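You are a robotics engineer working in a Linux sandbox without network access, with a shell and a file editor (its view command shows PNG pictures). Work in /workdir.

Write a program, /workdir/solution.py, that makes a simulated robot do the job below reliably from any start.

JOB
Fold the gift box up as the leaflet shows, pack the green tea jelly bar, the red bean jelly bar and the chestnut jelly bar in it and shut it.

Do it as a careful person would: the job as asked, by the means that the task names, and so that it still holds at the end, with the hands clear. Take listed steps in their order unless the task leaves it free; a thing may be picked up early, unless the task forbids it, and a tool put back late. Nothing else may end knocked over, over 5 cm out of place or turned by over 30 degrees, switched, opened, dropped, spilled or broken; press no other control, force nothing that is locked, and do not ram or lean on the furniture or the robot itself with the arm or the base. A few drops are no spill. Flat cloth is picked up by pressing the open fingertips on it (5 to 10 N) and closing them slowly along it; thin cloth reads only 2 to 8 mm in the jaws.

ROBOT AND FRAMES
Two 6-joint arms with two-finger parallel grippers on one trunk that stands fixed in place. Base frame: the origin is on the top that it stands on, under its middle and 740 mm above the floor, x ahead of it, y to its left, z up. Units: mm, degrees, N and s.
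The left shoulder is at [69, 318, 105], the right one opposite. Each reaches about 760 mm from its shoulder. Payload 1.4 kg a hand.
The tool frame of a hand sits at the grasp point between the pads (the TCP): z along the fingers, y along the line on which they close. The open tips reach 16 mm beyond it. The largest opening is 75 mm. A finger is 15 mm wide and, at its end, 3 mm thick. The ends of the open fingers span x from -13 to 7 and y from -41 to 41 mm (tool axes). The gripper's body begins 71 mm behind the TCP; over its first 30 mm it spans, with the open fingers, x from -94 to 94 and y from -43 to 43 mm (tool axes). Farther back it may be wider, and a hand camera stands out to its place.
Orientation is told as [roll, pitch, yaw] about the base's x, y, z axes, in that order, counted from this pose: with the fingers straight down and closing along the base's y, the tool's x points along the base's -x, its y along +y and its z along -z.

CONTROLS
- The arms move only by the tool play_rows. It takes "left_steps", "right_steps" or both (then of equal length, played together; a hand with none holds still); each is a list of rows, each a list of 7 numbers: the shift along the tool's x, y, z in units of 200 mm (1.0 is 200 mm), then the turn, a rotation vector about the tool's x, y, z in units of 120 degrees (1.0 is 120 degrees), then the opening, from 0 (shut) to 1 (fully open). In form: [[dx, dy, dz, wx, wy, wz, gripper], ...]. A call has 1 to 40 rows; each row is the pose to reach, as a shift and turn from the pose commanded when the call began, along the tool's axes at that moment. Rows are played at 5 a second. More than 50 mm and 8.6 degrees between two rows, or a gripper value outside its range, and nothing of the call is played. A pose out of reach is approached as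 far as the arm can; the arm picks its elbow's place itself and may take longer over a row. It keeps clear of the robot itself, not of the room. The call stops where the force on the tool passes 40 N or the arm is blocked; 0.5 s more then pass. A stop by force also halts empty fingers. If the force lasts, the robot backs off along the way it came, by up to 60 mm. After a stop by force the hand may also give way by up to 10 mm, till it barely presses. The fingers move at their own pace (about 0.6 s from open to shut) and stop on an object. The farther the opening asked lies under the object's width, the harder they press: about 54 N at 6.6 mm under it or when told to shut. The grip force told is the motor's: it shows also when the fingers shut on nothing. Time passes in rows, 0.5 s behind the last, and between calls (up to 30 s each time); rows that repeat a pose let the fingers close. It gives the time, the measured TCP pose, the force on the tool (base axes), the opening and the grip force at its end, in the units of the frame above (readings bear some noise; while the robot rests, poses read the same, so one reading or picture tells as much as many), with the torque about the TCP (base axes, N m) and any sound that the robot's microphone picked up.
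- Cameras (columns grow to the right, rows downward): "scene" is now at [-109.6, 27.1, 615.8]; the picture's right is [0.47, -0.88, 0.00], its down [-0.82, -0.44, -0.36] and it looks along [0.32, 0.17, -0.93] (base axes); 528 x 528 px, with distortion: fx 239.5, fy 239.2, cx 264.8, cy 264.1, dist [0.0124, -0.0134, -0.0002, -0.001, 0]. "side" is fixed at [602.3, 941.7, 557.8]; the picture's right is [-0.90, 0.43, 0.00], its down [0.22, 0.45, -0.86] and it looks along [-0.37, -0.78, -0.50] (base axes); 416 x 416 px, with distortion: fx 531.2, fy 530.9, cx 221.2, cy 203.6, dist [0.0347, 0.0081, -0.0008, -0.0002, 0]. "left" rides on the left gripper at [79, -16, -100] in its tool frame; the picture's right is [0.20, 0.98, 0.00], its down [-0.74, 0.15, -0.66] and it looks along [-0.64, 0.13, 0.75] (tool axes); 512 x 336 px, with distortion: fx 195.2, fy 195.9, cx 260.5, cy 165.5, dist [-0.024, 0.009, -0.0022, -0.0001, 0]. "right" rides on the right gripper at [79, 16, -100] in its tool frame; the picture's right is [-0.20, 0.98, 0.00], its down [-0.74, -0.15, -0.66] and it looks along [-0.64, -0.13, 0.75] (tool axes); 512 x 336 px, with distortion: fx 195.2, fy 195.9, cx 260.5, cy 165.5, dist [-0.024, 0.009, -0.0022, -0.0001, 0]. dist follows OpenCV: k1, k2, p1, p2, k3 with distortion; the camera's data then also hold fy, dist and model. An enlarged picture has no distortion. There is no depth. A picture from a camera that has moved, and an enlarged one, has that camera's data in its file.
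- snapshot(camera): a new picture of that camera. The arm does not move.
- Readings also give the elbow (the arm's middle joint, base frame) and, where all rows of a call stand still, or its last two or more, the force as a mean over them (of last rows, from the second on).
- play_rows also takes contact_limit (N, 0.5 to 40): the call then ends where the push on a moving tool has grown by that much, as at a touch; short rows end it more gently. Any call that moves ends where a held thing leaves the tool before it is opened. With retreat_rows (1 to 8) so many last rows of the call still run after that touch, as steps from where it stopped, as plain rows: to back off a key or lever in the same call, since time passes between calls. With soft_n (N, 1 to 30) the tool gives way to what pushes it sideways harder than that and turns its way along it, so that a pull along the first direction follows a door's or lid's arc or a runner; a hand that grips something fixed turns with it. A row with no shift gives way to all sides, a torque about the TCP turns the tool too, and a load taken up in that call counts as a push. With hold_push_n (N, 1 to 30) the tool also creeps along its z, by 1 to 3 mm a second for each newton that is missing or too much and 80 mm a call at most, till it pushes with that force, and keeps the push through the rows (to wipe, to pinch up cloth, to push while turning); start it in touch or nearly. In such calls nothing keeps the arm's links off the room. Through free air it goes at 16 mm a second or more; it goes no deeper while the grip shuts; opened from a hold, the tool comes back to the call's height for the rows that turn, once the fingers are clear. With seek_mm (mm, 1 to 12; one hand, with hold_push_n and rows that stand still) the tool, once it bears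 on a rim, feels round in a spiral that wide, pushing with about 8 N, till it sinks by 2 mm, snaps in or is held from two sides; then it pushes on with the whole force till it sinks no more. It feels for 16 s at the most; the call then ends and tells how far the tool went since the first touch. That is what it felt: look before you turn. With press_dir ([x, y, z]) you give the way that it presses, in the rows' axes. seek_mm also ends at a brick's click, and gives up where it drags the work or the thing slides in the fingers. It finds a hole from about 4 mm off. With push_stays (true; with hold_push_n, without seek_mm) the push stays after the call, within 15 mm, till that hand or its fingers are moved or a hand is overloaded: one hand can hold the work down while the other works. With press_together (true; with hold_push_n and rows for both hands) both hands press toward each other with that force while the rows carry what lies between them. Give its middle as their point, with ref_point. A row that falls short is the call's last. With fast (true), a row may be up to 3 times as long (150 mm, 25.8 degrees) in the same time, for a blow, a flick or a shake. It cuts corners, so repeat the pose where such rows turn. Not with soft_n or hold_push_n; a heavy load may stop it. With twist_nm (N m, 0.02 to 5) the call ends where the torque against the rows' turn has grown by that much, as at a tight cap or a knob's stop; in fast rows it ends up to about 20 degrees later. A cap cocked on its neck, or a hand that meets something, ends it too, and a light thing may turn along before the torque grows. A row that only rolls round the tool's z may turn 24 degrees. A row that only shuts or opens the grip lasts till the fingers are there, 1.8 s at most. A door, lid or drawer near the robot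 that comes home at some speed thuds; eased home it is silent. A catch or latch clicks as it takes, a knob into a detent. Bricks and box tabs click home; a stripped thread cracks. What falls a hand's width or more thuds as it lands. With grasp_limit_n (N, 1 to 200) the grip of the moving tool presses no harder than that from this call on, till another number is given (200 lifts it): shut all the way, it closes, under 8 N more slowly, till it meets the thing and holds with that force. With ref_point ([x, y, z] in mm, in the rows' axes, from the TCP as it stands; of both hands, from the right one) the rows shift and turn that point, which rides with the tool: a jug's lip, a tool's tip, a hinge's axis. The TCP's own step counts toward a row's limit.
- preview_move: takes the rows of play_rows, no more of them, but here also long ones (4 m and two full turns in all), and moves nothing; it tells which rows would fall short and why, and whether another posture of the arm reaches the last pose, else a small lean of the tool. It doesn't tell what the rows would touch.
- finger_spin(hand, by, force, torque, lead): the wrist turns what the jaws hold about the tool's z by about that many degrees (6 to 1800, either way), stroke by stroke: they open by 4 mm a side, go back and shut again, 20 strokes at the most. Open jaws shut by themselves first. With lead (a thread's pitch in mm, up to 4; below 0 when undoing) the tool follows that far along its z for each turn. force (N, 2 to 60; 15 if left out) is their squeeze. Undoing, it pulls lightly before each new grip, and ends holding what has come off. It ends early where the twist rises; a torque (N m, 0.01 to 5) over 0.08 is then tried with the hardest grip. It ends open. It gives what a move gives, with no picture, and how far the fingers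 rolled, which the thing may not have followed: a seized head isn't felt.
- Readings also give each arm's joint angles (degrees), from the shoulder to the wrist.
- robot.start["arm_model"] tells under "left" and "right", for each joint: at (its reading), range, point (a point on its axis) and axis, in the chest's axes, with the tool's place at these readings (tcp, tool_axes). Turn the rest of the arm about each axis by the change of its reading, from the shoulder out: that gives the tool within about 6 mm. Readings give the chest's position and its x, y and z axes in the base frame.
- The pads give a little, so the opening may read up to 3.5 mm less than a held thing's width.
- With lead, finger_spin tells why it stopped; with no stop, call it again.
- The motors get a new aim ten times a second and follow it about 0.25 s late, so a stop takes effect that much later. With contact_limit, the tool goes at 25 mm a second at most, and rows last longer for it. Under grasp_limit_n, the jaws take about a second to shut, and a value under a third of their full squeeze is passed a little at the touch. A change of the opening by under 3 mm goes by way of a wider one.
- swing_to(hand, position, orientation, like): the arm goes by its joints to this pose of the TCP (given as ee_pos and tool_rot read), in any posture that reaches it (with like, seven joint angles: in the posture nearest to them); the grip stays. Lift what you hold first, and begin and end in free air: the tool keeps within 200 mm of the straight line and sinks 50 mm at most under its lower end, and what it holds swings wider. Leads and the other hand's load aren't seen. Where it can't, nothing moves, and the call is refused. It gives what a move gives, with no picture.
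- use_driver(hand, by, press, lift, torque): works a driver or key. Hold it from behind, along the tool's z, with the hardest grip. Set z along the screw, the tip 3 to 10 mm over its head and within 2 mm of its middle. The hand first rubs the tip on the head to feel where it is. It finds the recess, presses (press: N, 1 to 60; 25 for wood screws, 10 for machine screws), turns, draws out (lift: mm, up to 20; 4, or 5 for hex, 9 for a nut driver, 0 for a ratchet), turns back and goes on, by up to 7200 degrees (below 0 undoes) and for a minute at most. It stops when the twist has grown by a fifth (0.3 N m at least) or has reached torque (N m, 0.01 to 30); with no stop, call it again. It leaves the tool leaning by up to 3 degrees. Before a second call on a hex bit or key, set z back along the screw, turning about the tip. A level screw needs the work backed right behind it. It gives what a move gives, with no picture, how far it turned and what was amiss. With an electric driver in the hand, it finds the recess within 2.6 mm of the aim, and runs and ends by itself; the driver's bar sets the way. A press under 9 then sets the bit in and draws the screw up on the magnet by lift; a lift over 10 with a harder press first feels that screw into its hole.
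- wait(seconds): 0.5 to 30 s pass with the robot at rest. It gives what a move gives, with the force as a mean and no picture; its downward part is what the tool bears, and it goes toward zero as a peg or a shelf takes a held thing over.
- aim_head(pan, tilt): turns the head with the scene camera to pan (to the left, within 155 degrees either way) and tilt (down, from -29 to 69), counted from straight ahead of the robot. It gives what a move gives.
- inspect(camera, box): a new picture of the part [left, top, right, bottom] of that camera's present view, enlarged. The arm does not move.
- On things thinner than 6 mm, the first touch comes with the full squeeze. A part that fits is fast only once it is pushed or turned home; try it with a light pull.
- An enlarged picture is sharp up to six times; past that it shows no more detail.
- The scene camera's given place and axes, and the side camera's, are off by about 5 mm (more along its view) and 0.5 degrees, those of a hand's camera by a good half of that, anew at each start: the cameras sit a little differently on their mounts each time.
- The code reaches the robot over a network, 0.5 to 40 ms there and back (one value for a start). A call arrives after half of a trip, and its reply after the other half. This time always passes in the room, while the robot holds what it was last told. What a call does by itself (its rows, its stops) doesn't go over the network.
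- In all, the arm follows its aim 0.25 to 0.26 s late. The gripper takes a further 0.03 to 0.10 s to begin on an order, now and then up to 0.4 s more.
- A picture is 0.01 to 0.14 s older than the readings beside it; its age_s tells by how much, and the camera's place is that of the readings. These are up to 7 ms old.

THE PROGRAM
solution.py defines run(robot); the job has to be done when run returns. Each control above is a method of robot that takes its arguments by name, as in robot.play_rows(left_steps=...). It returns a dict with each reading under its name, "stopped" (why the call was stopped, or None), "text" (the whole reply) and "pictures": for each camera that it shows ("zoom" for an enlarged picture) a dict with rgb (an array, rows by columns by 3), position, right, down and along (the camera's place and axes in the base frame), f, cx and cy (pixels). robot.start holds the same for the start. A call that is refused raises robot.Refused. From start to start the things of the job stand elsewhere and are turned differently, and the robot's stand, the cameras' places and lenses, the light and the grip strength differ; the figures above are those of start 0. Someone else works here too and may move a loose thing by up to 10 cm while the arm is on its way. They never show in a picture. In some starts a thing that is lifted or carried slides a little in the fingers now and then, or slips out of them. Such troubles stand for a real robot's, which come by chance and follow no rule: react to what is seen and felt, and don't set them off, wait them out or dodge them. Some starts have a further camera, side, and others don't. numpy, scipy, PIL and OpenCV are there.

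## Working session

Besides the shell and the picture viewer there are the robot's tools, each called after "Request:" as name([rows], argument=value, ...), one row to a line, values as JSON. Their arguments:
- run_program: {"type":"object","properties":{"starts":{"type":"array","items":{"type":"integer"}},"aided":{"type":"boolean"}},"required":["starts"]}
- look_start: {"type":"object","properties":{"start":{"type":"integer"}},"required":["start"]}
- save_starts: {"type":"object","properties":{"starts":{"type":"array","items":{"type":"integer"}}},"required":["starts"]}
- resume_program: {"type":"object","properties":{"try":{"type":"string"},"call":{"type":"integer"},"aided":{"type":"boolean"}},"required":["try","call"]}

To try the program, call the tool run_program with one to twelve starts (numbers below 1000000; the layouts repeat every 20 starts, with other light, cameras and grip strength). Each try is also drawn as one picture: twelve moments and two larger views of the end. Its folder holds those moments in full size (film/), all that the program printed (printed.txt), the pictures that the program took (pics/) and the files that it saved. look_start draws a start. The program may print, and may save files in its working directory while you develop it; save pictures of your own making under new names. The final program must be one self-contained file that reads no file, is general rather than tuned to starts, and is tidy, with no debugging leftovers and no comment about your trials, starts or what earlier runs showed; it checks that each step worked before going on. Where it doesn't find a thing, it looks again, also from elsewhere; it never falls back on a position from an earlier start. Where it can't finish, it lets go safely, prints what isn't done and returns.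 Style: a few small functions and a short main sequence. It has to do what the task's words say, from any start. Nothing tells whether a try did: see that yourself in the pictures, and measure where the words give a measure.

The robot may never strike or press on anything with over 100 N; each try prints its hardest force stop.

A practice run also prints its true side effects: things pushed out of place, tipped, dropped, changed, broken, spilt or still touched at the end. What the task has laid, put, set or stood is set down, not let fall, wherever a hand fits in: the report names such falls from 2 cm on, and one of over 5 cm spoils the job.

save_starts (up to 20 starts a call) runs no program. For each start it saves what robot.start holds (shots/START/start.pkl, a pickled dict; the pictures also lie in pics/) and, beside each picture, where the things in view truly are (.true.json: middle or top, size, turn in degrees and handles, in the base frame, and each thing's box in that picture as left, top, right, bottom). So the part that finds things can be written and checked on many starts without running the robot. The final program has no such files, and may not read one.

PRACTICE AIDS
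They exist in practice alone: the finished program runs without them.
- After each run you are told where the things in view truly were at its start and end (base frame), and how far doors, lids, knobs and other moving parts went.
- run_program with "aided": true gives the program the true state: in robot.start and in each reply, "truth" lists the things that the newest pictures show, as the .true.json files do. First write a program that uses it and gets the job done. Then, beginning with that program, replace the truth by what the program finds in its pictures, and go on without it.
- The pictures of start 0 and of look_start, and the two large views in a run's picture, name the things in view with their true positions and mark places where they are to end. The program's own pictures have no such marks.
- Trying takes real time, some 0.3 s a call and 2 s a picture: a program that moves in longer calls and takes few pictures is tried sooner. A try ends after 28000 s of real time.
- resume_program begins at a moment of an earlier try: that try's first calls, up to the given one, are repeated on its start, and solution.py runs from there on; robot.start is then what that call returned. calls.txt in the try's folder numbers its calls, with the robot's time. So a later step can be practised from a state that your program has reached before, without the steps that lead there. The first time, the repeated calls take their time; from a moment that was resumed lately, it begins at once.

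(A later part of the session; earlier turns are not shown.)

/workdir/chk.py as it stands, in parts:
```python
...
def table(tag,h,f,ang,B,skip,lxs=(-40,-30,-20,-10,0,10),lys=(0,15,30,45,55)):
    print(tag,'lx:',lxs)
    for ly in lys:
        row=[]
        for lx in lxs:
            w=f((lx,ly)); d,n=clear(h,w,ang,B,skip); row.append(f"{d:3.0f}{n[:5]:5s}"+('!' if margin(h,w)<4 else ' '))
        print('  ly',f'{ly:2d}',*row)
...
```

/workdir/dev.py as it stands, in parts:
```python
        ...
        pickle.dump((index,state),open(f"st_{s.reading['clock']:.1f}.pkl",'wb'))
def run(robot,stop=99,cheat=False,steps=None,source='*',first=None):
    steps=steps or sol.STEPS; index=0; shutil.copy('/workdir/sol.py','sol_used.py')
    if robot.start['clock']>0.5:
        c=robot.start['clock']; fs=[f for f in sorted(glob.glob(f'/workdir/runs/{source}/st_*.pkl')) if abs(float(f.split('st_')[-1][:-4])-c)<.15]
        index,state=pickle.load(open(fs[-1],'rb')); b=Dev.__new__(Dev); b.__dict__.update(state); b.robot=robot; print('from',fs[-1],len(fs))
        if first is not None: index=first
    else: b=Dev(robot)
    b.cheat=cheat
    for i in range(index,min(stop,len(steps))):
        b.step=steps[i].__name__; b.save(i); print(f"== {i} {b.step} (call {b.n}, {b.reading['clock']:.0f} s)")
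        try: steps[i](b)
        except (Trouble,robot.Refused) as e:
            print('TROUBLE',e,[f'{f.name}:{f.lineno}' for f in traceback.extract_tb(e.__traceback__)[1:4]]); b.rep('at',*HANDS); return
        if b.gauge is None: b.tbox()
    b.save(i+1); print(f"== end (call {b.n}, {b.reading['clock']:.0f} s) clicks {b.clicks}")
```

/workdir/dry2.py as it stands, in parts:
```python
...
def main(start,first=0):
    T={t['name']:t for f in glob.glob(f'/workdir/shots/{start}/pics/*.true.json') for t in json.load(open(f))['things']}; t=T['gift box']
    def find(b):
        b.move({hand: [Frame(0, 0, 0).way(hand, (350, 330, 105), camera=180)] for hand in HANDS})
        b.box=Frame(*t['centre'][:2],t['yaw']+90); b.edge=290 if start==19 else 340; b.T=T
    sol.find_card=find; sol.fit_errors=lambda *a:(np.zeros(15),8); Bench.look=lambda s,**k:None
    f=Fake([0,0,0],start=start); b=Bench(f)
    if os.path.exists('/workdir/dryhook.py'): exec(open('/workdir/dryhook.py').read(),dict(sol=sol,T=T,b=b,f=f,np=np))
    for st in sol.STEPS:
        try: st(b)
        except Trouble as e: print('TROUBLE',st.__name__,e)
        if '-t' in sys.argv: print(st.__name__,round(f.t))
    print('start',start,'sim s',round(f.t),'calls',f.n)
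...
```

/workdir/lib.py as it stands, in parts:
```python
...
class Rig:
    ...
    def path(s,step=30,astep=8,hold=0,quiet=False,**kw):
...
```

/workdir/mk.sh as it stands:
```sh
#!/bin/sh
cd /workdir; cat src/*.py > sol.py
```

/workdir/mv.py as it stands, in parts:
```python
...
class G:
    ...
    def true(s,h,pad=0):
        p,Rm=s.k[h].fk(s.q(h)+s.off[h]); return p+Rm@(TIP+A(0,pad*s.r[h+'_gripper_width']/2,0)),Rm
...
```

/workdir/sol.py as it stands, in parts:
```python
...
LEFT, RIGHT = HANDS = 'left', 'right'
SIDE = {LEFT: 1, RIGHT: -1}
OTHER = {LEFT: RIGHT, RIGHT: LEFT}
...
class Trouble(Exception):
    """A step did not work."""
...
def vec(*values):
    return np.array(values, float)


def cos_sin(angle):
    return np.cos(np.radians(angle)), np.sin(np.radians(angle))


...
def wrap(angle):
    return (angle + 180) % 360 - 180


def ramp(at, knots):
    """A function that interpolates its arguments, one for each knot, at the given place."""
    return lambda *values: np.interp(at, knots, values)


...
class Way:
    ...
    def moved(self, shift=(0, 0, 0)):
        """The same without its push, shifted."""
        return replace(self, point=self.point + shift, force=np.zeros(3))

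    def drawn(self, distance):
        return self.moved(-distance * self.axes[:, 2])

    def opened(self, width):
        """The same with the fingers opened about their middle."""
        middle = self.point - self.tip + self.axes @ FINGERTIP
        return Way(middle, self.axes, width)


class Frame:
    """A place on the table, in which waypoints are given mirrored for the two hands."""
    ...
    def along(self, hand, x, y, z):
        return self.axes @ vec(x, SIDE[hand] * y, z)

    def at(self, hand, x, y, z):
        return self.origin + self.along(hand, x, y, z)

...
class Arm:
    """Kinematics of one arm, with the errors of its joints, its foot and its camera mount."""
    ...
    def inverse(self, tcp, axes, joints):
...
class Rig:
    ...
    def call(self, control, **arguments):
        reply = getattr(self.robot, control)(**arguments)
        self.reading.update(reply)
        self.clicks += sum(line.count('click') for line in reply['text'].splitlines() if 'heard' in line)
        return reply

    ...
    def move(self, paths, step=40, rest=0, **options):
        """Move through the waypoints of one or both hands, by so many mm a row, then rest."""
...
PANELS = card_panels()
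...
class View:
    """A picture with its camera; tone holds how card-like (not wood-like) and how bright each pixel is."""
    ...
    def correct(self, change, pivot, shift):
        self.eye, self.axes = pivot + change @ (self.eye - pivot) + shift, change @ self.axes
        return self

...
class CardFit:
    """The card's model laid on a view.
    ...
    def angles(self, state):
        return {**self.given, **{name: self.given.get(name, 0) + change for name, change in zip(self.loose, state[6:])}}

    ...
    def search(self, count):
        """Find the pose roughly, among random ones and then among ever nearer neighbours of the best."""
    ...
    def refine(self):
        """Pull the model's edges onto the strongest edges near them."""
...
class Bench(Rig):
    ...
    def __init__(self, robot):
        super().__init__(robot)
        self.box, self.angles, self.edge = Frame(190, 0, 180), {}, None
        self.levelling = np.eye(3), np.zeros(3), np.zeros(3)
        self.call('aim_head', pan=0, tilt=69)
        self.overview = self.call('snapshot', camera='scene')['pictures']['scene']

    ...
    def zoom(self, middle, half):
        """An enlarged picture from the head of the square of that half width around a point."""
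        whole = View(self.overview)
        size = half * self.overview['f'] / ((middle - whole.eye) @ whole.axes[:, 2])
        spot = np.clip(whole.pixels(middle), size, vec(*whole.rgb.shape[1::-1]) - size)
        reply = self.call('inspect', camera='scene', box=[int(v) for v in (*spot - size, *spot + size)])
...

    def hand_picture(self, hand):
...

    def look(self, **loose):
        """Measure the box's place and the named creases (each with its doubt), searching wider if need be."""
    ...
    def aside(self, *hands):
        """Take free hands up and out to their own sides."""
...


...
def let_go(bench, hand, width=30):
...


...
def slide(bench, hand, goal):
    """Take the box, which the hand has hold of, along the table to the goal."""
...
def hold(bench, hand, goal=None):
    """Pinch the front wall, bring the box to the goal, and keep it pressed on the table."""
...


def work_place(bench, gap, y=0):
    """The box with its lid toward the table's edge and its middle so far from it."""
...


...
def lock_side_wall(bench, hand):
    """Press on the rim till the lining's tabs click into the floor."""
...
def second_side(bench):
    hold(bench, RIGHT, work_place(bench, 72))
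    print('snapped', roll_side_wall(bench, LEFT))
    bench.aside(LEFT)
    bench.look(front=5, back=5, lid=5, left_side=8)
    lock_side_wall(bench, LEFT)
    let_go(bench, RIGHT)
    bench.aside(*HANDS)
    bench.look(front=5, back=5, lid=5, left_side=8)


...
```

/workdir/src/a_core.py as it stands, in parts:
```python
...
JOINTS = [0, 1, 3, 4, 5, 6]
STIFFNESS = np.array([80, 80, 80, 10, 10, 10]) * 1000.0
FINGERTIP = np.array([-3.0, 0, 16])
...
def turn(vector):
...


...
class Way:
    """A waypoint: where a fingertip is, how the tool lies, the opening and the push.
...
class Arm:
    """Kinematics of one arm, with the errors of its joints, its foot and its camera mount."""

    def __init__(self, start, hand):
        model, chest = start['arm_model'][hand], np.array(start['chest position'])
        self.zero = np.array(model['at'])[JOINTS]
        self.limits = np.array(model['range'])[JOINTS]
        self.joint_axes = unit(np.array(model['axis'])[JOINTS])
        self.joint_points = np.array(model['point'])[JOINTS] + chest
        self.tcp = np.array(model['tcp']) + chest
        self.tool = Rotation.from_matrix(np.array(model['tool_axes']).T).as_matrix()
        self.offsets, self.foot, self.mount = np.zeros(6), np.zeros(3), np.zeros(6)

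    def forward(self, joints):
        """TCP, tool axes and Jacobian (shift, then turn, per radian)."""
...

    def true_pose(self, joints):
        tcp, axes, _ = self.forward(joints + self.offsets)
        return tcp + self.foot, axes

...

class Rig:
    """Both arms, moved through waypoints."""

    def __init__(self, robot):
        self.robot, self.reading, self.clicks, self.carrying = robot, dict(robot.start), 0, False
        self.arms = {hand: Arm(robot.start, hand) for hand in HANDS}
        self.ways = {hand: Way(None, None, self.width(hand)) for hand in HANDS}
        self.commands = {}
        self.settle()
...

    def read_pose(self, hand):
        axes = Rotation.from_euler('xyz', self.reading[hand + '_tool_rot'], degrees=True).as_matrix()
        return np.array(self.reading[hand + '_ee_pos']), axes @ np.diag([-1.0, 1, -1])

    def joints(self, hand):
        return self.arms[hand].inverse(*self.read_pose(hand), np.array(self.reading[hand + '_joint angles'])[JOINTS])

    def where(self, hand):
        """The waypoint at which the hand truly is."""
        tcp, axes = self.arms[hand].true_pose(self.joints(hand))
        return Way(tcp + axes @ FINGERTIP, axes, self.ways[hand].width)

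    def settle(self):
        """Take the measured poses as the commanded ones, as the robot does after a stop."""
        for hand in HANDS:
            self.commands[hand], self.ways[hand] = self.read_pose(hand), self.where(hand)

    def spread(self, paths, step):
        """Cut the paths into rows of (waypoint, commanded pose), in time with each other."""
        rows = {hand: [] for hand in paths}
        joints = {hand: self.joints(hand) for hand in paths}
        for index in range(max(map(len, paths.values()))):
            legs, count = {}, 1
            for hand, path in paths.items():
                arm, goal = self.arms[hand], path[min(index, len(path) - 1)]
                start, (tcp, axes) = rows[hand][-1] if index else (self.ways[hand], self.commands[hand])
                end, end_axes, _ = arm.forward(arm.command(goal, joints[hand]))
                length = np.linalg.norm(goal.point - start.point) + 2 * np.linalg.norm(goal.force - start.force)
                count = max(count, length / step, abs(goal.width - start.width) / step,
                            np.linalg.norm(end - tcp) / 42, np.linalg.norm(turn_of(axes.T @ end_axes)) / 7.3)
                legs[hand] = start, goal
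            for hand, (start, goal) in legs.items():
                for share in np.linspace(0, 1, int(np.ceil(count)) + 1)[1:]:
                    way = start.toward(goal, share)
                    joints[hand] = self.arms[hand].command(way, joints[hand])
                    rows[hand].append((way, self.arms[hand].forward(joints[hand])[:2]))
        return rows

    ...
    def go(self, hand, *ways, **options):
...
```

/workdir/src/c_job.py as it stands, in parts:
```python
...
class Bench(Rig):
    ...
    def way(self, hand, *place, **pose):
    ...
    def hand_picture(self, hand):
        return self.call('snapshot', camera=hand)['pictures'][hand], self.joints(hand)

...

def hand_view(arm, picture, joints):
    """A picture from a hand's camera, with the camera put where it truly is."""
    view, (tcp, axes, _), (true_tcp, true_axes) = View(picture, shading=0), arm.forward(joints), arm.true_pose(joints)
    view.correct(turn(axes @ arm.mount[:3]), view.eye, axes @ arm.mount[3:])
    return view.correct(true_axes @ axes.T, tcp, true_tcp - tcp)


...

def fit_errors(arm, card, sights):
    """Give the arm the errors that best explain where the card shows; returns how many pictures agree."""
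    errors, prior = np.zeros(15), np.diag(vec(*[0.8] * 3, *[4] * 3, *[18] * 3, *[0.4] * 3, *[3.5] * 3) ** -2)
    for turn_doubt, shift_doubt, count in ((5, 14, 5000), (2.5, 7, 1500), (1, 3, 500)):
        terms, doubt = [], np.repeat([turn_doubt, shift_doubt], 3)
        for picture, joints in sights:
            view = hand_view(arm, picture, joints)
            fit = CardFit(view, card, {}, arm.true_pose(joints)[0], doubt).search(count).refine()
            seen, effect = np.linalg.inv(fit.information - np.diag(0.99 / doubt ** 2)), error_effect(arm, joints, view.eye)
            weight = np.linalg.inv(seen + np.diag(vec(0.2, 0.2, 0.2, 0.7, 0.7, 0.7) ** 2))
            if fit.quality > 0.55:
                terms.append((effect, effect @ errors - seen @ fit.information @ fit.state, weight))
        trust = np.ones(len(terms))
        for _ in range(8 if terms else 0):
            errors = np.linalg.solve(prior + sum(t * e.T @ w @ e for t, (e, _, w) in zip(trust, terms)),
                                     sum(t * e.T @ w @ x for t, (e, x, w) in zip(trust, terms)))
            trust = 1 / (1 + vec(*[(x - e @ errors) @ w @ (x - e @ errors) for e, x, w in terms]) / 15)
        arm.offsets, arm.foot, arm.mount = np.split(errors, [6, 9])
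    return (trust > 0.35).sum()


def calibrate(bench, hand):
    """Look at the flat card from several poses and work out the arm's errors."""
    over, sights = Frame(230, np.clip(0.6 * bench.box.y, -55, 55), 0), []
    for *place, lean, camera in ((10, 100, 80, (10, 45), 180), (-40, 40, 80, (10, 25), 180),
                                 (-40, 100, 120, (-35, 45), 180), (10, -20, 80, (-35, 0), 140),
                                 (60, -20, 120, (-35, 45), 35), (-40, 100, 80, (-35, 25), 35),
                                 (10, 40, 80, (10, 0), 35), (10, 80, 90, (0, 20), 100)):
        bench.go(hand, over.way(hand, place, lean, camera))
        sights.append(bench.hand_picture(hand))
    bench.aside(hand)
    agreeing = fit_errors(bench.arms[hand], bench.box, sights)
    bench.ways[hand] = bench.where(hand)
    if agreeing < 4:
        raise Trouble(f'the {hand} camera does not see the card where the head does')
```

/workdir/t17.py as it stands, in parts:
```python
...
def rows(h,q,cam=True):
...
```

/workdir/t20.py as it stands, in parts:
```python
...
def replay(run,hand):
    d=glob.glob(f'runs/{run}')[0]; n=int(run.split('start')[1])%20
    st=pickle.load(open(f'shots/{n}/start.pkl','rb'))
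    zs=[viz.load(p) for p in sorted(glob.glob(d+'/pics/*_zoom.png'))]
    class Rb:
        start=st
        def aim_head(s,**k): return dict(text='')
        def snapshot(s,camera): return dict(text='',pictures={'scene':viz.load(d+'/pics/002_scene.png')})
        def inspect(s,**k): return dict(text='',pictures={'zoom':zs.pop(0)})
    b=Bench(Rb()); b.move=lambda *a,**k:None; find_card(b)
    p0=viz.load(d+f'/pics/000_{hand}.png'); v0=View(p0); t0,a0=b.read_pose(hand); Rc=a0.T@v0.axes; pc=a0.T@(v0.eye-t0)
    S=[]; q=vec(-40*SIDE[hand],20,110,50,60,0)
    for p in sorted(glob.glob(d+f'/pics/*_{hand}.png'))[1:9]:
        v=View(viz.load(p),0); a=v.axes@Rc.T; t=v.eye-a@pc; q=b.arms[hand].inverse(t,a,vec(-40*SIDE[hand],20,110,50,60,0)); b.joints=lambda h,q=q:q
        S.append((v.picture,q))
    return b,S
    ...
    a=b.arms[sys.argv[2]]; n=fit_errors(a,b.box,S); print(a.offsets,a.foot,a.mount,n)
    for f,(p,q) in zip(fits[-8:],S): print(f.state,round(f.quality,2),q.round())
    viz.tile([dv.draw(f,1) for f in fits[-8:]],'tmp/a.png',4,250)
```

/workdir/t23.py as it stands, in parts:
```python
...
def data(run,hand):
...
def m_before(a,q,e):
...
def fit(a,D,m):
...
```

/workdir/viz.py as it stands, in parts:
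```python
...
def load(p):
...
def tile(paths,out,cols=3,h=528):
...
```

View /workdir/tmp/a.png

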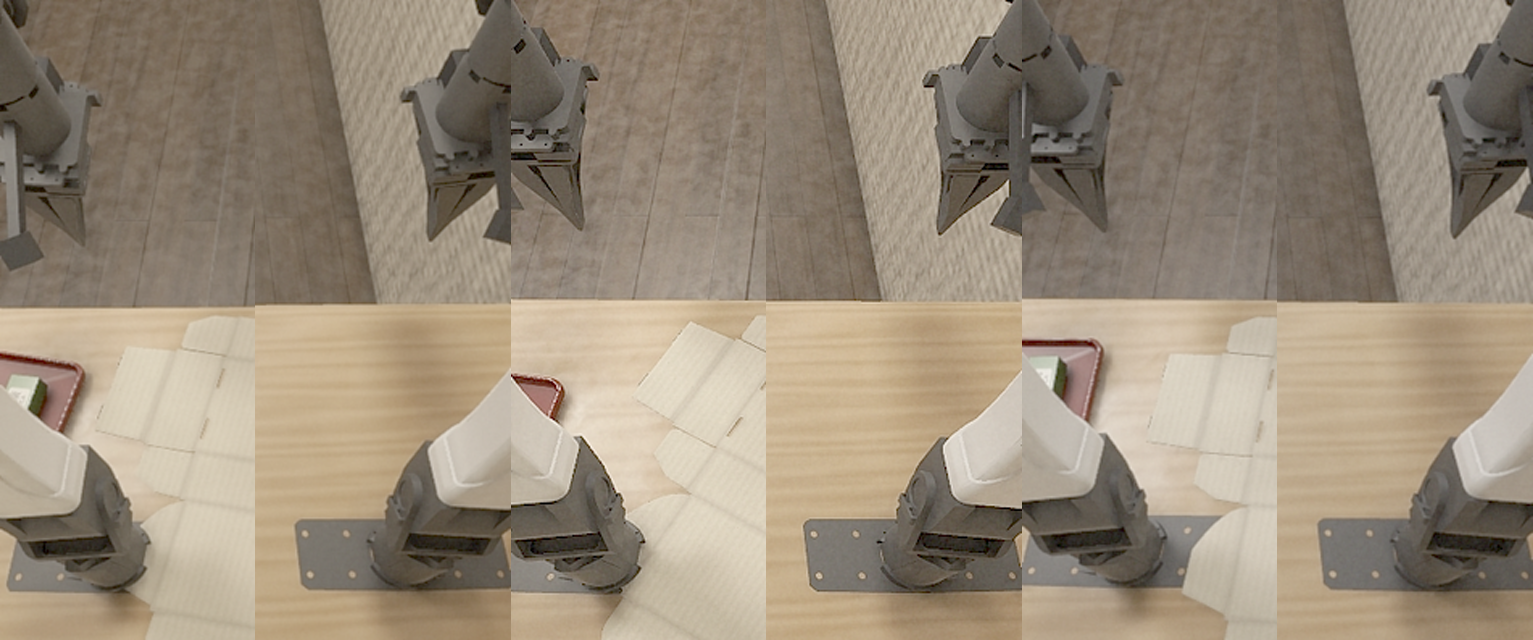

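```bash
cd /workdir; cat > t24.py <<'E'
from t23 import *
a,D=data('061_start16','left')
for keep in ([0,1,2,3,4,7],[0,1,3,4,7]):
  for m in (m_after,m_before):
    s,res=fit(a,[D[i] for i in keep],m); print(m.__name__,'chi2',round(2*s.cost),s.x); res(s.x,True)
print([ (a.inverse(*m_before(a,d[0],s.x),d[0])).round() for d in D])
E
python3 t24.py
```

```text
m_after chi2 212 [  1.   -0.3   0.6  -9.9   3.    0.7 -37.   -3.    5.8   0.1  -0.7   0.1  -3.7  -1.1   3.3]
    [  4.   2. 124.  63.  45.   1.] [ 0.2 -0.4 -0.3  1.5  1.3 -1.4]
    [ 32.  -8. 125.  57.  63.  33.] [-0.4  0.4 -0.4 -0.2  1.6  0.5]
    [ 11. -67. 152.  44.  57.  27.] [-1.6 -0.9  0.1 -4.2 -1.5  0.7]
    [ 71.   5. 110.  51. 124.  27.] [ 1.2  0.1  0.8 -0.8  0.2 -0. ]
    [ 58. -28. 150.   1.  95. 271.] [ 0.6 -0.6  0.5 -2.1 -0.6  0.4]
    [ 37. -12. 119.  61.  74. -42.] [ 0.3 -0.3 -0.1 -0.5 -1.7  1.5]
m_before chi2 66 [  0.4  -0.7   0.2  -8.8   3.3  -0.6 -37.5  -4.4   2.7  -0.2  -0.2   0.   -5.7  -0.4   2.4]
    [  4.   2. 124.  63.  45.   1.] [-0.1  0.1  0.3  0.5 -1.5 -0.5]
    [ 32.  -8. 125.  57.  63.  33.] [-0.   0.2  0.1 -0.4  0.6 -0.4]
    [ 11. -67. 152.  44.  57.  27.] [ 0.  -1.2 -0.1 -2.4  0.9 -2.1]
    [ 71.   5. 110.  51. 124.  27.] [ 0.2 -0.7  1.  -1.7 -2.  -0.2]
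    [ 58. -28. 150.   1.  95. 271.] [ 0.8 -0.7 -0.1 -1.4 -0.5  1.5]
    [ 37. -12. 119.  61.  74. -42.] [ 0.5 -0.1  0.1 -0.3 -0.8  0.3]
m_after chi2 40 [  0.2  -0.8  -0.5  -8.3   2.5  -0.3 -39.5  -7.9  -3.7  -0.2  -0.1   0.   -5.8   0.6  -1.6]
    [  4.   2. 124.  63.  45.   1.] [ 0.5 -0.2  0.   0.6 -0.8 -0.4]
    [ 32.  -8. 125.  57.  63.  33.] [-0.3  0.1 -0.  -0.4 -0.1  0.7]
    [ 71.   5. 110.  51. 124.  27.] [ 0.2 -0.6  0.6 -0.2 -0.3 -1.4]
    [ 58. -28. 150.   1.  95. 271.] [0.2 0.3 0.1 0.3 0.9 0.6]
    [ 37. -12. 119.  61.  74. -42.] [-0.  -0.1 -0.  -0.4 -1.2  0.1]
m_before chi2 43 [  0.6  -1.4  -0.3  -7.5   3.3  -0.4 -34.3  -8.9  -5.3  -0.2  -0.3  -0.   -4.    1.4  -2.2]
    [  4.   2. 124.  63.  45.   1.] [ 0.1 -0.1  0.2  0.1 -0.6  0. ]
    [ 32.  -8. 125.  57.  63.  33.] [-0.1  0.1  0.1  0.2  0.4 -0.2]
    [ 71.   5. 110.  51. 124.  27.] [ 0.3 -0.6  1.  -0.4 -2.3 -1. ]
    [ 58. -28. 150.   1.  95. 271.] [ 0.8 -0.8  0.1 -2.2 -0.2  2.6]
    [ 37. -12. 119.  61.  74. -42.] [ 0.5 -0.2  0.1 -1.5 -1.3  0.1]
[array([  8.,  -7., 133.,  51.,  47.,   4.]), array([ 40., -15., 130.,  46.,  67.,  41.]), array([ 32., -80., 153.,  41.,  77.,  40.]), array([ 78.,   4., 109.,  47., 128.,  35.]), array([ 69., -31., 152.,  -6., 107., 276.]), array([109., -45., 153.,  46., 135., 316.]), array([ 60.,   1., 109.,  67.,  86., 275.]), array([ 45., -18., 124.,  51.,  79., -35.])]
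```

```bash
cd /workdir; python3 - <<'E'
p='src/a_core.py'; s=open(p).read()
s=s.replace('''with the errors of its joints, its foot and its camera mount."""''','''with the errors of its readings (joints and place) and of its camera mount."""''')
s=s.replace("self.offsets, self.foot, self.mount","self.offsets, self.shift, self.mount")
a=s.index("    def true_pose"); b=s.index("class Rig")
s=s[:a]+'''    def true_joints(self, tcp, axes, joints):
        """The joint angles at which the arm truly is when it gives these readings."""
        return self.inverse(tcp + self.shift, axes, joints) + self.offsets

    def command(self, way, joints):
        """The joint angles at a waypoint, and the pose to command for the soft arm to rest there with its push."""
        joints = self.inverse(way.point - way.tip, way.axes, joints)
        torque = self.forward(joints)[2].T @ np.r_[way.force, np.cross(way.tip, way.force)]
        tcp, axes, _ = self.forward(joints + np.degrees(torque / STIFFNESS) - self.offsets)
        return joints, (tcp - self.shift, axes)


'''+s[b:]
a=s.index("    def read_pose"); b=s.index("    def spread")
s=s[:a]+'''    def read_pose(self, hand):
        """TCP, tool axes and joint angles as they are read."""
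        axes = Rotation.from_euler('xyz', self.reading[hand + '_tool_rot'], degrees=True).as_matrix()
        return (np.array(self.reading[hand + '_ee_pos']), axes @ np.diag([-1.0, 1, -1]),
                np.array(self.reading[hand + '_joint angles'])[JOINTS])

    def joints(self, hand):
        return self.arms[hand].true_joints(*self.read_pose(hand))

    def where(self, hand):
        """The waypoint at which the hand truly is."""
        tcp, axes, _ = self.arms[hand].forward(self.joints(hand))
        return Way(tcp + axes @ FINGERTIP, axes, self.ways[hand].width)

    def settle(self):
        """Take the measured poses as the commanded ones, as the robot does after a stop."""
        for hand in HANDS:
            self.commands[hand], self.ways[hand] = self.read_pose(hand)[:2], self.where(hand)

'''+s[b:]
s=s.replace("end, end_axes, _ = arm.forward(arm.command(goal, joints[hand]))","end, end_axes = arm.command(goal, joints[hand])[1]")
s=s.replace('''                    joints[hand] = self.arms[hand].command(way, joints[hand])
                    rows[hand].append((way, self.arms[hand].forward(joints[hand])[:2]))''','''                    joints[hand], pose = self.arms[hand].command(way, joints[hand])
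                    rows[hand].append((way, pose))''')
open(p,'w').write(s)
p='src/c_job.py'; s=open(p).read()
s=s.replace("['pictures'][hand], self.joints(hand)","['pictures'][hand], self.read_pose(hand)")
a=s.index("def hand_view"); b=s.index("def fit_errors")
s=s[:a]+'''def hand_view(arm, picture, pose):
    """A picture from a hand's camera, with the camera put where it truly is."""
    view, (tcp, axes, _), (true_tcp, true_axes, _) = View(picture, shading=0), pose, arm.forward(arm.true_joints(*pose))
    view.correct(turn(axes @ arm.mount[:3]), view.eye, axes @ arm.mount[3:])
    return view.correct(true_axes @ axes.T, tcp, true_tcp - tcp)


def error_effect(arm, pose, eye):
    """The true TCP, and how the arm's 15 errors turn and shift its camera about it."""
    tcp, axes, jacobian = arm.forward(arm.true_joints(*pose))
    effect = np.zeros((6, 15))
    effect[:3, :6], effect[3:, :6], effect[3:, 6:9] = jacobian[3:], np.radians(jacobian[:3]), np.eye(3)
    effect[:3, 9:12], effect[3:, 9:12], effect[3:, 12:] = axes, np.radians(np.cross(axes.T, tcp - eye)).T, axes
    return tcp, effect


'''+s[b:]
s=s.replace('''        for picture, joints in sights:
            view = hand_view(arm, picture, joints)
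            fit = CardFit(view, card, {}, arm.true_pose(joints)[0], doubt).search(count).refine()
            seen, effect = np.linalg.inv(fit.information - np.diag(0.99 / doubt ** 2)), error_effect(arm, joints, view.eye)
''','''        for picture, pose in sights:
            view = hand_view(arm, picture, pose)
            tcp, effect = error_effect(arm, pose, view.eye)
            fit = CardFit(view, card, {}, tcp, doubt).search(count).refine()
            seen = np.linalg.inv(fit.information - np.diag(0.99 / doubt ** 2))
''')
s=s.replace("arm.offsets, arm.foot, arm.mount","arm.offsets, arm.shift, arm.mount")
s=s.replace("(-40, 100, 120, (-35, 45), 180)","(0, 70, 120, (-30, 45), 180)").replace("(-40, 100, 80, (-35, 25), 35)","(10, 80, 85, (-30, 25), 35)").replace("(-40, 40, 80, (10, 25), 180)","(-20, 40, 80, (10, 25), 180)")
s=s.replace("bench.go(hand, over.way(hand, place, lean, camera))","bench.go(hand, over.way(hand, place, lean, camera), rest=2)")
open(p,'w').write(s)
p='t20.py'; s=open(p).read()
s=s.replace("t0,a0=b.read_pose(hand)","t0,a0,_=b.read_pose(hand)").replace("S.append((v.picture,q))","S.append((v.picture,(t,a,q)))").replace("a.foot","a.shift").replace("q.round())","q[2].round())").replace("; b.joints=lambda h,q=q:q","")
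open(p,'w').write(s)
p='dev.py'; s=open(p).read()
s=s.replace("def run(robot,","""_fe=sol.fit_errors
def fe(arm,card,sights):
    n=_fe(arm,card,sights); print(' cal',arm.offsets,arm.shift,arm.mount[3:],n); pickle.dump((arm,card,sights),open(f'cal{int(arm.joint_points[0,1]>0)}.pkl','wb')); return n
sol.fit_errors=fe
def run(robot,""")
open(p,'w').write(s)
E
sed -i 's/lambda \*a:(np.zeros(15),8)/lambda *a:8/' dry2.py; ./mk.sh; python3 t20.py 061_start16 left; python3 t20.py 061_start9 right | head -2;  python3 dry2.py 0 16 | grep -v "fold_ears\|snapped"
```

```text
206.2764220138452 132.5599676163295 170.1520466712845
[-0.1 -0.5 -0.1 -8.6  3.2 -1.2] [-40.3  -5.4   2.1] [-0.2 -0.1  0.  -6.6  0.2  2.5] 6
[ 0.  -0.2 -0.3 -0.7  1.8  0. ] 0.83 [  4.   2. 124.  63.  45.   1.]
[ 0.1 -0.3 -0.2  0.2 -0.8  0. ] 0.82 [ 32.  -8. 125.  57.  63.  33.]
[-0.2  0.6  0.   0.3 -0.1  0.8] 0.99 [ 11. -67. 152.  44.  57.  27.]
[ 0.5  0.1 -0.3  1.1  0.6 -0.8] 0.98 [ 71.   5. 110.  51. 124.  27.]
[-0.2  0.3  0.4  0.2 -0.6 -0.6] 1.0 [ 58. -28. 150.   1.  95. 271.]
[ 0.8  3.2 -0.5 -3.6  2.2  5.4] 0.21 [ 90. -54. 156.  48. 124. 296.]
[-0.5  0.7  2.7  9.8 10.7  0.6] 0.77 [ 53.   5. 105.  77.  83. 268.]
[-0.3  0.  -0.2  0.  -0.1  0. ] 0.97 [ 37. -12. 119.  61.  74. -42.]
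168.92348546762926 107.60707815381546 151.84474891586464
[ 0.2  0.2 -0.3 -3.5  0.2 -0.5] [-21.    3.1  -2.7] [ 0.1 -0.1 -0.  -1.2  1.1  2.7] 8
start 0 sim s 300 calls 122
start 16 sim s 301 calls 122
```

```bash
cd /workdir; python3 - <<'E'
import viz,glob,json,numpy as np
ims=[]
for s in (0,3,5,13,16,19):
    for cam in ('side',):
        c=viz.load(f'shots/{s}/pics/000_{cam}.png'); ims.append(c['rgb'])
for s in (0,3,5,13,16,19):
    c=viz.load(f'shots/{s}/pics/000_left.png'); ims.append(c['rgb'][:,88:424])
viz.tile(ims,'tmp/a.png',6,260)
for s in (5,13):
    for f in glob.glob(f'shots/{s}/pics/*.true.json'):
        print([t for t in json.load(open(f))['things'] if 'lotus' in t['name']])
E
```

```text
[{'name': 'lotus root dish', 'centre': [70.0, 467.0, -245.0], 'size': [51.0, 51.0, 40.0], 'yaw': -48.0, 'tilt': 0, 'foot_top_z': [-265.0, -225.0], 'box': [290, 332, 297, 340]}]
[{'name': 'lotus root dish', 'centre': [70.0, 467.0, -245.0], 'size': [51.0, 51.0, 40.0], 'yaw': -48.0, 'tilt': 0, 'foot_top_z': [-265.0, -225.0]}]
[{'name': 'lotus root dish', 'centre': [70.0, 467.0, -245.0], 'size': [51.0, 51.0, 40.0], 'yaw': -48.0, 'tilt': 0, 'foot_top_z': [-265.0, -225.0]}]
[{'name': 'lotus root dish', 'centre': [70.0, 467.0, -245.0], 'size': [51.0, 51.0, 40.0], 'yaw': -48.0, 'tilt': 0, 'foot_top_z': [-265.0, -225.0]}]
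[{'name': 'lotus root dish', 'centre': [70.0, 467.0, -245.0], 'size': [51.0, 51.0, 40.0], 'yaw': -48.0, 'tilt': 0, 'foot_top_z': [-265.0, -225.0], 'box': [306, 364, 322, 374]}]
[{'name': 'lotus root dish', 'centre': [70.0, 467.0, -245.0], 'size': [51.0, 51.0, 40.0], 'yaw': -48.0, 'tilt': 0, 'foot_top_z': [-265.0, -225.0]}]
[{'name': 'lotus root dish', 'centre': [70.0, 467.0, -245.0], 'size': [51.0, 51.0, 40.0], 'yaw': -48.0, 'tilt': 0, 'foot_top_z': [-265.0, -225.0]}]
[{'name': 'lotus root dish', 'centre': [70.0, 467.0, -245.0], 'size': [51.0, 51.0, 40.0], 'yaw': -48.0, 'tilt': 0, 'foot_top_z': [-265.0, -225.0]}]
```

View /workdir/tmp/a.png

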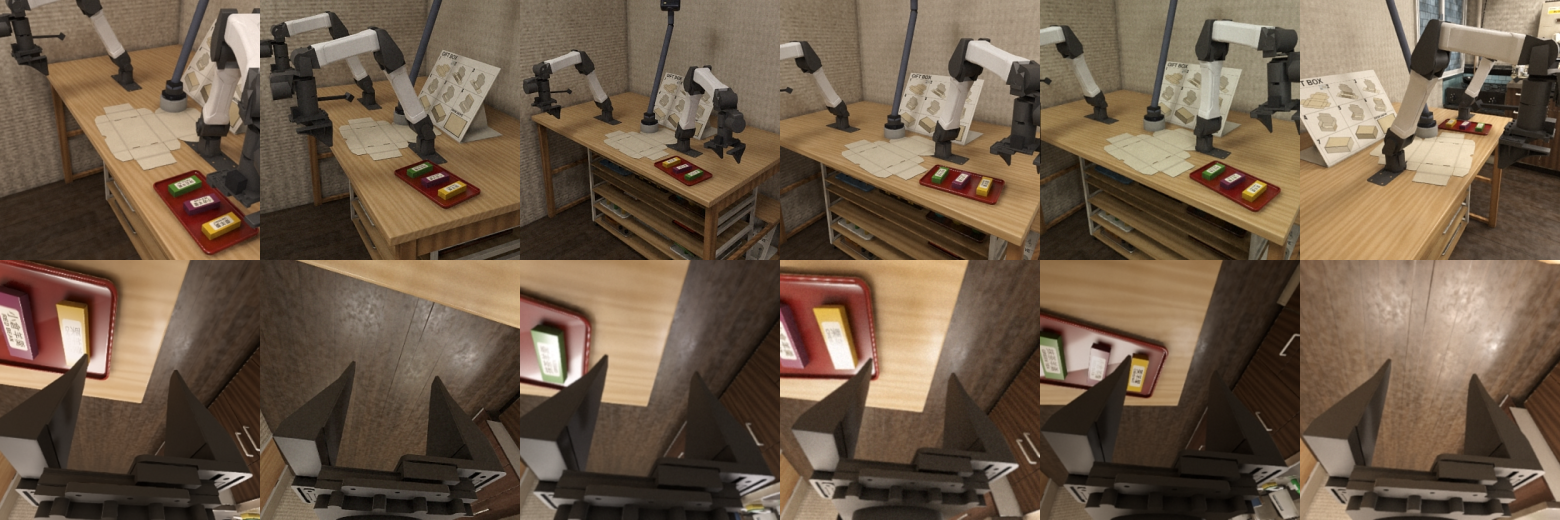

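```bash
cd /workdir; cat > src/e_bars.py <<'E'


# ---------------------------------------------------------------- the jelly bars

BARS = {'green tea': -45, 'red bean': 0, 'chestnut': 45}


def find_bar(view, name, near, reach):
    return None


def bar_ways(arm, bar):
    """The grip on a bar that leaves the arm most room, its wrist leaning to the camera's side if it can."""
    def worth(choice):
        way, lean, shift = choice
        return min(arm.room(way), arm.room(way.moved((0, 0, 70))), 12) + lean / 6 - shift / 3

    return max(((Frame(bar.x, bar.y, bar.yaw + flip).way(LEFT, (shift, 0, 9), (-lean, 0), 180, 56), lean, shift)
                for flip in (0, 180) for lean in (24, 16, 8, 0, -8) for shift in (0, 12)), key=worth)


def swing(bench, hand, goal):
    """Waypoints along which the joints turn evenly to the goal."""
    arm, start = bench.arms[hand], bench.joints(hand)
    poses = [arm.forward(joints) for joints in np.linspace(start, arm.posture(goal), 6)[1:]]
    return [Way(tcp + axes @ FINGERTIP, axes, goal.width) for tcp, axes, _ in poses]


def survey(bench):
    """Stretch the left arm out of the head's line of sight and look over the tray's side of the table."""
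    bench.go(LEFT, *swing(bench, LEFT, Frame(0, 0, 0).way(LEFT, (520, 320, 110), camera=180, width=56)))
    return bench.zoom(vec(170, 440, 20), 270)


def pick_bar(bench, name, bar):
    """Look at the bar from above it and take it gently; returns how far from its middle it is held."""
    way, _, shift = bar_ways(bench.arms[LEFT], bar)
    bench.go(LEFT, *swing(bench, LEFT, way.moved((0, 0, 70))), rest=2)
    bar = find_bar(hand_view(bench.arms[LEFT], *bench.hand_picture(LEFT)), name, bar, 40)
    way, _, shift = bar_ways(bench.arms[LEFT], bar)
    bench.go(LEFT, way.moved((0, 0, 30)), way, step=15, rest=1)
    bench.go(LEFT, way.opened(0), step=75, rest=7, grasp_limit_n=5)
    if not 22 < bench.width(LEFT) < 34:
        raise Trouble(f'the {name} bar is not in the fingers')
    bench.carrying = True
    bench.go(LEFT, way.opened(0).moved((0, 0, 75)), step=20)
    return shift


def lay_bar(bench, y, shift):
    """Carry the bar round the lid and lay it in the box, with the wrist leaning away from the lid."""
    way = bench.way(LEFT, 4 + shift, y, 6, lean=(-27, 0), camera=180)
    wide = Frame(0, 0, 0).way(LEFT, (285, 260, 105), lean=(-8, 0), camera=180)
    near = bench.way(LEFT, -25, 165, 105, lean=(-20, 0), camera=180)
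    over = way.moved(bench.box.along(LEFT, -22, 0, 90))
    bench.go(LEFT, *swing(bench, LEFT, wide), near, over, step=30)
    bench.go(LEFT, way.moved(bench.box.along(LEFT, -4, 0, 35)), way, step=10, rest=2)
    bench.carrying = False
    bench.go(LEFT, way.opened(38), step=75, rest=3, grasp_limit_n=200)
    bench.go(LEFT, way.opened(38).drawn(30), over.opened(38), near.opened(38), wide.opened(56))


def pack(bench, name):
    bar = find_bar(survey(bench), name, Frame(170, 440, 0), 270)
    lay_bar(bench, BARS[name], pick_bar(bench, name, bar))
    bench.look(lid=5)
E
cat > src/f_lid.py <<'E'


# ---------------------------------------------------------------- the lid

def on_lid(tilt, along, ahead):
    """X and z of a point so far along the lid and ahead of it, the lid tilted forward from upright."""
    c, s = cos_sin(tilt)
    return 57 - along * s - ahead * c, 52.5 + along * c - ahead * s


def lid_tilt(bench):
    return bench.angles['back'] + bench.angles['lid'] - 90


def wing_way(bench, hand, angle):
    """One finger sweeps the wing round; the jaws open so that the other gets behind the lid, then pinch."""
    (c, s), at = cos_sin(angle), ramp(angle, (-20, 20, 55, 85, 120, 150, 180))
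    gap, push = at(8, 7, 6, 5, 4, 2, 1), at(0, 2.5, 3, 3, 3, 2, 0)
    x, z = on_lid(at(0, 10, 7, 2, -4, -2, 0), 36, 27 * s - gap * c)
    return bench.way(hand, x, 88 + 27 * c + gap * s, z, lean=(at(8, 5, 0, -3, -3, -2, 0), at(55, 55, 62, 70, 70, 70, 70)),
                     camera=at(180, 170, 130, 92, 90, 90, 90), width=at(0, 0, 0, 44, 44, 28, 0),
                     force=(-push * c, -push * s, 0), pad=-1)


def fold_wing(bench, hand):
    behind = wing_way(bench, hand, -20)
    bench.go(hand, behind.moved(bench.box.along(hand, 0, 60, 20)), behind)
    bench.go(hand, *[wing_way(bench, hand, a) for a in (0, 20, 40, 55, 70, 85, 100, 120, 135, 150)], step=14)
    bench.go(hand, wing_way(bench, hand, 165), wing_way(bench, hand, 180), step=10, rest=5)
    back = [wing_way(bench, hand, a).moved() for a in (150, 120, 85)]
    bench.go(hand, *back, back[-1].drawn(70), step=20)
    bench.aside(hand)
    bench.angles[f'{hand} wing'] = 94
    bench.look(lid=8, **{f'{hand} wing': 20})


def lid_pose(bench, hand, tilt, along, ahead, y, pitch, lean, **more):
    x, z = on_lid(tilt, along, ahead)
    return bench.way(hand, x, y, z, lean=(0, lean), pitch=pitch, **more)


def fold_tuck(bench, hand):
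    """Grip the tuck by its edge and bend it forward, leaning the lid back so that the wrist can follow."""
    def grip(tilt, angle, width=0):
        c, s = cos_sin(angle)
        return lid_pose(bench, hand, tilt, 109.5 + 28 * c, 28 * s, 15, tilt + angle, 38, width=width)

    way = grip(-2, 4, 56)
    bench.go(hand, way.drawn(70).moved(bench.box.along(hand, 0, 70, -25)), way.drawn(40), way)
    bench.go(hand, way.opened(0), rest=2)
    bench.go(hand, *[grip(*a) for a in ((-8, 30), (-18, 60), (-30, 90), (-42, 118), (-52, 137))], step=15, rest=10)
    bench.go(hand, *[grip(*a) for a in ((-40, 112), (-30, 90), (-21, 73))], step=20)
    bench.go(hand, grip(-21, 73, 34), rest=1)
    bench.go(hand, grip(-21, 73, 34).drawn(50))
    bench.angles.update(tuck=73, lid=67 - bench.angles['back'])
    bench.look(lid=10, tuck=15)


def nest_way(bench, hand, tilt, angle, above=0, gap=0, push=3.5):
    """The near finger on the tuck, bent by the angle, and the far finger on the lid."""
    (c, s), pitch = cos_sin(angle), np.interp(tilt, (-25, 15, 75), (-8, -10, 36))
    along, ahead, (rise_c, rise_s) = 110.5 + 30 * c + 1.5 * s, 30 * s - 1.5 * c, cos_sin(pitch - tilt)
    x, z = -push * vec(*cos_sin(tilt + angle)) - 1.3 * (tilt > 10) * vec(*cos_sin(tilt))
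    return lid_pose(bench, hand, tilt, along + (5 + above) * rise_c, ahead + (5 + above) * rise_s, 5, pitch, 45,
                    width=(ahead + 1.5) / rise_c + gap, pad=-1, force=(x, 0, z))


def shut_lid(bench, hand):
    """Lower the lid with its tuck held bent, while the other hand backs the box, and press it home."""
    holder, tilt = OTHER[hand], lid_tilt(bench)

    def backing(x, y, z, push=0):
        return bench.way(holder, x, y, z, lean=(6, 56), camera=182, force=(0, 0, -push))

    def far(tilt, width, pitch, push):
        return lid_pose(bench, hand, tilt, 76, -5, 5, pitch, 40, width=width, pad=1, force=(0, 0, -push))

    above = nest_way(bench, hand, tilt, 73, 22, 25, 0)
    bench.go(hand, above.moved(bench.box.along(hand, -30, 30, 15)), above)
    bench.go(hand, *[nest_way(bench, hand, *a) for a in (
        (tilt, 73, 0, 22, 0.5), (tilt + 10, 84, 0, 18, 2), (tilt + 20, 98, 0, 12), (5, 110, 0, 6))], step=12)
    let_go(bench, holder)
    bench.move({hand: [nest_way(bench, hand, 12, 112)], holder: [
        bench.way(holder, 0, 190, 90, lean=(0, 35), camera=150), backing(85, 155, 50), backing(82, 30, 16), backing(68, 25, 12)]})
    bench.go(holder, backing(67, 25, 4), backing(67, 25, 2, 10), step=10, rest=1)
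    bench.go(hand, *[nest_way(bench, hand, a, 114) for a in (28, 40, 50, 58, 66, 75)], step=12)
    way = bench.ways[hand]
    bench.ways[hand] = replace(way, point=way.point + SIDE[hand] * way.width * way.axes[:, 1], pad=SIDE[hand])
    bench.go(hand, far(76, 42, 15, 1.5), far(79, 62, 6, 2), far(85, 70, 4, 2), far(91, 70, 4, 4), step=10, rest=2)
    bench.call('wait', seconds=6)
    bench.move({hand: [bench.ways[hand].drawn(60)],
                holder: [backing(67, 25, 6), backing(82, 30, 16), backing(85, 155, 50)]}, step=20)
    bench.aside(*HANDS)
    bench.angles.update(tuck=86, lid=180 - bench.angles['back'])
    bench.look(lid=12)
E
python3 - <<'E'
p='/workdir/src/a_core.py'; s=open(p).read()
s=s.replace('''    def true_joints''','''    def posture(self, way):
        """The joint angles at a waypoint, wherever the arm is now."""
        x, y, _ = way.point - self.joint_points[0]
        return wrap(self.inverse(way.point - way.tip, way.axes, vec(-np.degrees(np.arctan2(y, x)), 10, 110, 55, 90, 0)))

    def room(self, way):
        """How far the arm at a waypoint is from its joints' limits and its camera from its own foot."""
        joints, camera = self.posture(way), way.point + way.axes @ vec(88, 0, -128)
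        slack = np.r_[joints - self.limits[:, 0], self.limits[:, 1] - joints, 163 - joints[2]]
        return min(2 * slack.min(), np.linalg.norm((camera - self.joint_points[0])[:2]) - 100)

    def true_joints''')
open(p,'w').write(s)
p='/workdir/src/g_run.py'; s=open(p).read()
s=s.replace('''    lock_side_wall(bench, LEFT)
    let_go(bench, RIGHT)''','''    lock_side_wall(bench, LEFT)
    let_go(bench, RIGHT)
    hold(bench, RIGHT, work_place(bench, 82, -40))
    let_go(bench, RIGHT)''')
s=s[:s.index('STEPS =')]+'''def pack_all(bench):
    for name in BARS:
        pack(bench, name)


def wings(bench):
    hold(bench, LEFT, work_place(bench, 76))
    fold_wing(bench, RIGHT)
    let_go(bench, LEFT)
    bench.aside(LEFT)
    hold(bench, RIGHT)
    fold_wing(bench, LEFT)


def tuck(bench):
    slide(bench, RIGHT, work_place(bench, 82, -40))
    bench.go(RIGHT, replace(bench.ways[RIGHT], force=vec(0, 0, -14)), step=10, rest=1)
    bench.look(lid=5)
    fold_tuck(bench, LEFT)


def shut(bench):
    shut_lid(bench, LEFT)


STEPS = [prepare, fold_front_wall, turn_round, fold_back_wall, fold_all_ears, first_side, second_side, pack_all, wings, tuck, shut]
'''
open(p,'w').write(s)
p='/workdir/src/c_job.py'; s=open(p).read()
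s=s.replace("Frame(190, 0, 180), {}, None","Frame(190, 0, 180), dict.fromkeys(PANELS, 0), None")
open(p,'w').write(s)
p='/workdir/dev.py'; s=open(p).read()
s=s.replace("def run(robot,","""_fb=sol.find_bar; B=[None]
def fb(view,name,near,reach):
    b=B[0]; T={n[:-10]:Frame(t['centre'][0]+b.gauge[0],t['centre'][1]+b.gauge[1],t['yaw']) for n,t in b.known.items() if 'jelly' in n}
    pickle.dump(dict(picture=view.picture,eye=view.eye,axes=view.axes,bars=T,z={n[:-10]:t['centre'][2] for n,t in b.known.items() if 'jelly' in n},name=name,near=near,reach=reach),open(f'bar{b.n:03d}.pkl','wb'))
    f=_fb(view,name,near,reach); t=T.get(name)
    if f and t: print(f' #{b.n} {name} err({f.x-t.x:.0f},{f.y-t.y:.0f},{(f.yaw-t.yaw+90)%180-90:.0f})')
    return t if b.cheat and t else f
sol.find_bar=fb
def run(robot,""").replace("    b.cheat=cheat\n","    b.cheat=cheat; B[0]=b\n")
open(p,'w').write(s)
E
cat > dryhook.py <<'E'
sol.find_bar=lambda v,name,*a,T=T,sol=sol: sol.Frame(*T[name+' jelly bar']['centre'][:2],T[name+' jelly bar']['yaw'])
def width(h,f=f): return 29 if f.w[h]<1 and __import__('inspect').stack()[1].function=='pick_bar' else f.w[h]
b.width=width
E
./mk.sh; python3 dry2.py 0 -t | grep -v "fold_ears\|snapped"; python3 - <<'E'
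import sys; sys.path.insert(0,'/workdir')
import json,glob,pickle
from sol import *
a=Arm(pickle.load(open('/workdir/shots/0/start.pkl','rb')),LEFT)
for s in range(20):
    T={t['name']:t for f in glob.glob(f'/workdir/shots/{s}/pics/*.true.json') for t in json.load(open(f))['things']}
    o=[]
    for n in BARS:
        t=T[n+' jelly bar']; w,l,sh=bar_ways(a,Frame(*t['centre'][:2],t['yaw'])); o.append((l,sh,round(min(a.room(w),a.room(w.moved((0,0,70)))))))
    print(s,o,end='; ')
E
```

```text
prepare 46
fold_front_wall 90
turn_round 114
fold_back_wall 153
fold_all_ears 229
first_side 264
second_side 307
 WARN ['survey:851', 'pack:884'] 8 rows {'lJ4': (-15, 8)}
 WARN ['pick_bar:858', 'pack:885'] 12 rows {'lJ4': (-5, 1)}
 WARN ['survey:851', 'pack:884'] 9 rows {'lJ4': (-15, 9)}
 WARN ['pick_bar:858', 'pack:885'] 13 rows {'lJ4': (-6, 1)}
 WARN ['survey:851', 'pack:884'] 9 rows {'lJ4': (-15, 9)}
 WARN ['pick_bar:858', 'pack:885'] 15 rows {'lJ4': (-6, 1)}
pack_all 375
wings 421
 WARN ['slide:623', 'tuck:1040'] 17 rows {'rpole': (-18, 12)}
 WARN ['slide:623', 'tuck:1040'] 15 rows {'rJ6': (-100, 15)}
 WARN ['slide:623', 'tuck:1040'] 15 rows {'rJ6': (-268, 15)}
 WARN ['slide:623', 'tuck:1040'] 8 rows {'rJ6': (-406, 7)}
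 WARN ['tuck:1041'] 4 rows {'rJ6': (-406, 1)}
 WARN ['fold_tuck:935', 'tuck:1043'] 14 rows {'rJ6': (-406, 1)}
 WARN ['fold_tuck:936', 'tuck:1043'] 4 rows {'rJ6': (-406, 1)}
 WARN ['fold_tuck:937', 'tuck:1043'] 24 rows {'rJ6': (-406, 1)}
 WARN ['fold_tuck:938', 'tuck:1043'] 6 rows {'rJ6': (-406, 1)}
 WARN ['fold_tuck:939', 'tuck:1043'] 2 rows {'rJ6': (-406, 1)}
 WARN ['fold_tuck:940', 'tuck:1043'] 2 rows {'rJ6': (-406, 1)}
tuck 448
 WARN ['shut_lid:965', 'shut:1047'] 11 rows {'rJ6': (-406, 1)}
 WARN ['shut_lid:966', 'shut:1047'] 10 rows {'rJ6': (-406, 1)}
 WARN ['let_go:604', 'shut_lid:968'] 5 rows {'rJ6': (-406, 1)}
 WARN ['let_go:605', 'shut_lid:968'] 2 rows {'rJ6': (-399, 1)}
 WARN ['shut_lid:969', 'shut:1047'] 20 rows {'rJ6': (-531, 20)}
 WARN ['shut_lid:971', 'shut:1047'] 5 rows {'rJ6': (-531, 1)}
 WARN ['shut_lid:972', 'shut:1047'] 13 rows {'rJ6': (-527, 13)}
 WARN ['shut_lid:975', 'shut:1047'] 11 rows {'rJ6': (-527, 11)}
 WARN ['shut_lid:977', 'shut:1047'] 12 rows {'rJ6': (-531, 4)}
 WARN ['aside:510', 'shut_lid:979', 'shut:1047'] 11 rows {'rJ6': (-453, 1)}
shut 479
start 0 sim s 479 calls 196
0 [(16, 0, 13), (24, 0, 52), (24, 0, 62)]; 1 [(24, 0, 61), (24, 0, 61), (24, 0, 41)]; 2 [(0, 0, 23), (0, 0, 17), (24, 0, 14)]; 3 [(-8, 0, 15), (24, 0, 46), (24, 0, 54)]; 4 [(24, 0, 48), (24, 0, 13), (0, 0, 20)]; 5 [(24, 0, 64), (24, 0, 45), (0, 0, 12)]; 6 [(24, 0, 23), (24, 0, 29), (24, 0, 27)]; 7 [(-8, 0, 11), (16, 0, 14), (24, 0, 53)]; 8 [(-8, 0, 9), (24, 0, 29), (24, 0, 53)]; 9 [(-8, 12, 9), (-8, 12, 16), (24, 0, 28)]; 10 [(24, 0, 67), (24, 0, 47), (0, 0, 20)]; 11 [(0, 0, 11), (0, 0, 13), (24, 0, 33)]; 12 [(24, 0, 22), (24, 0, 45), (24, 0, 51)]; 13 [(-8, 0, 19), (24, 0, 40), (24, 0, 61)]; 14 [(24, 0, 59), (24, 0, 38), (-8, 0, 18)]; 15 [(-8, 0, 24), (24, 0, 18), (24, 0, 57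)]; 16 [(24, 0, 31), (24, 0, 52), (24, 0, 55)]; 17 [(0, 0, 13), (24, 0, 45), (24, 0, 65)]; 18 [(24, 0, 24), (24, 0, 52), (24, 0, 56)]; 19 [(24, 0, 16), (-8, 12, 0), (-8, 12, -12)]; 
```

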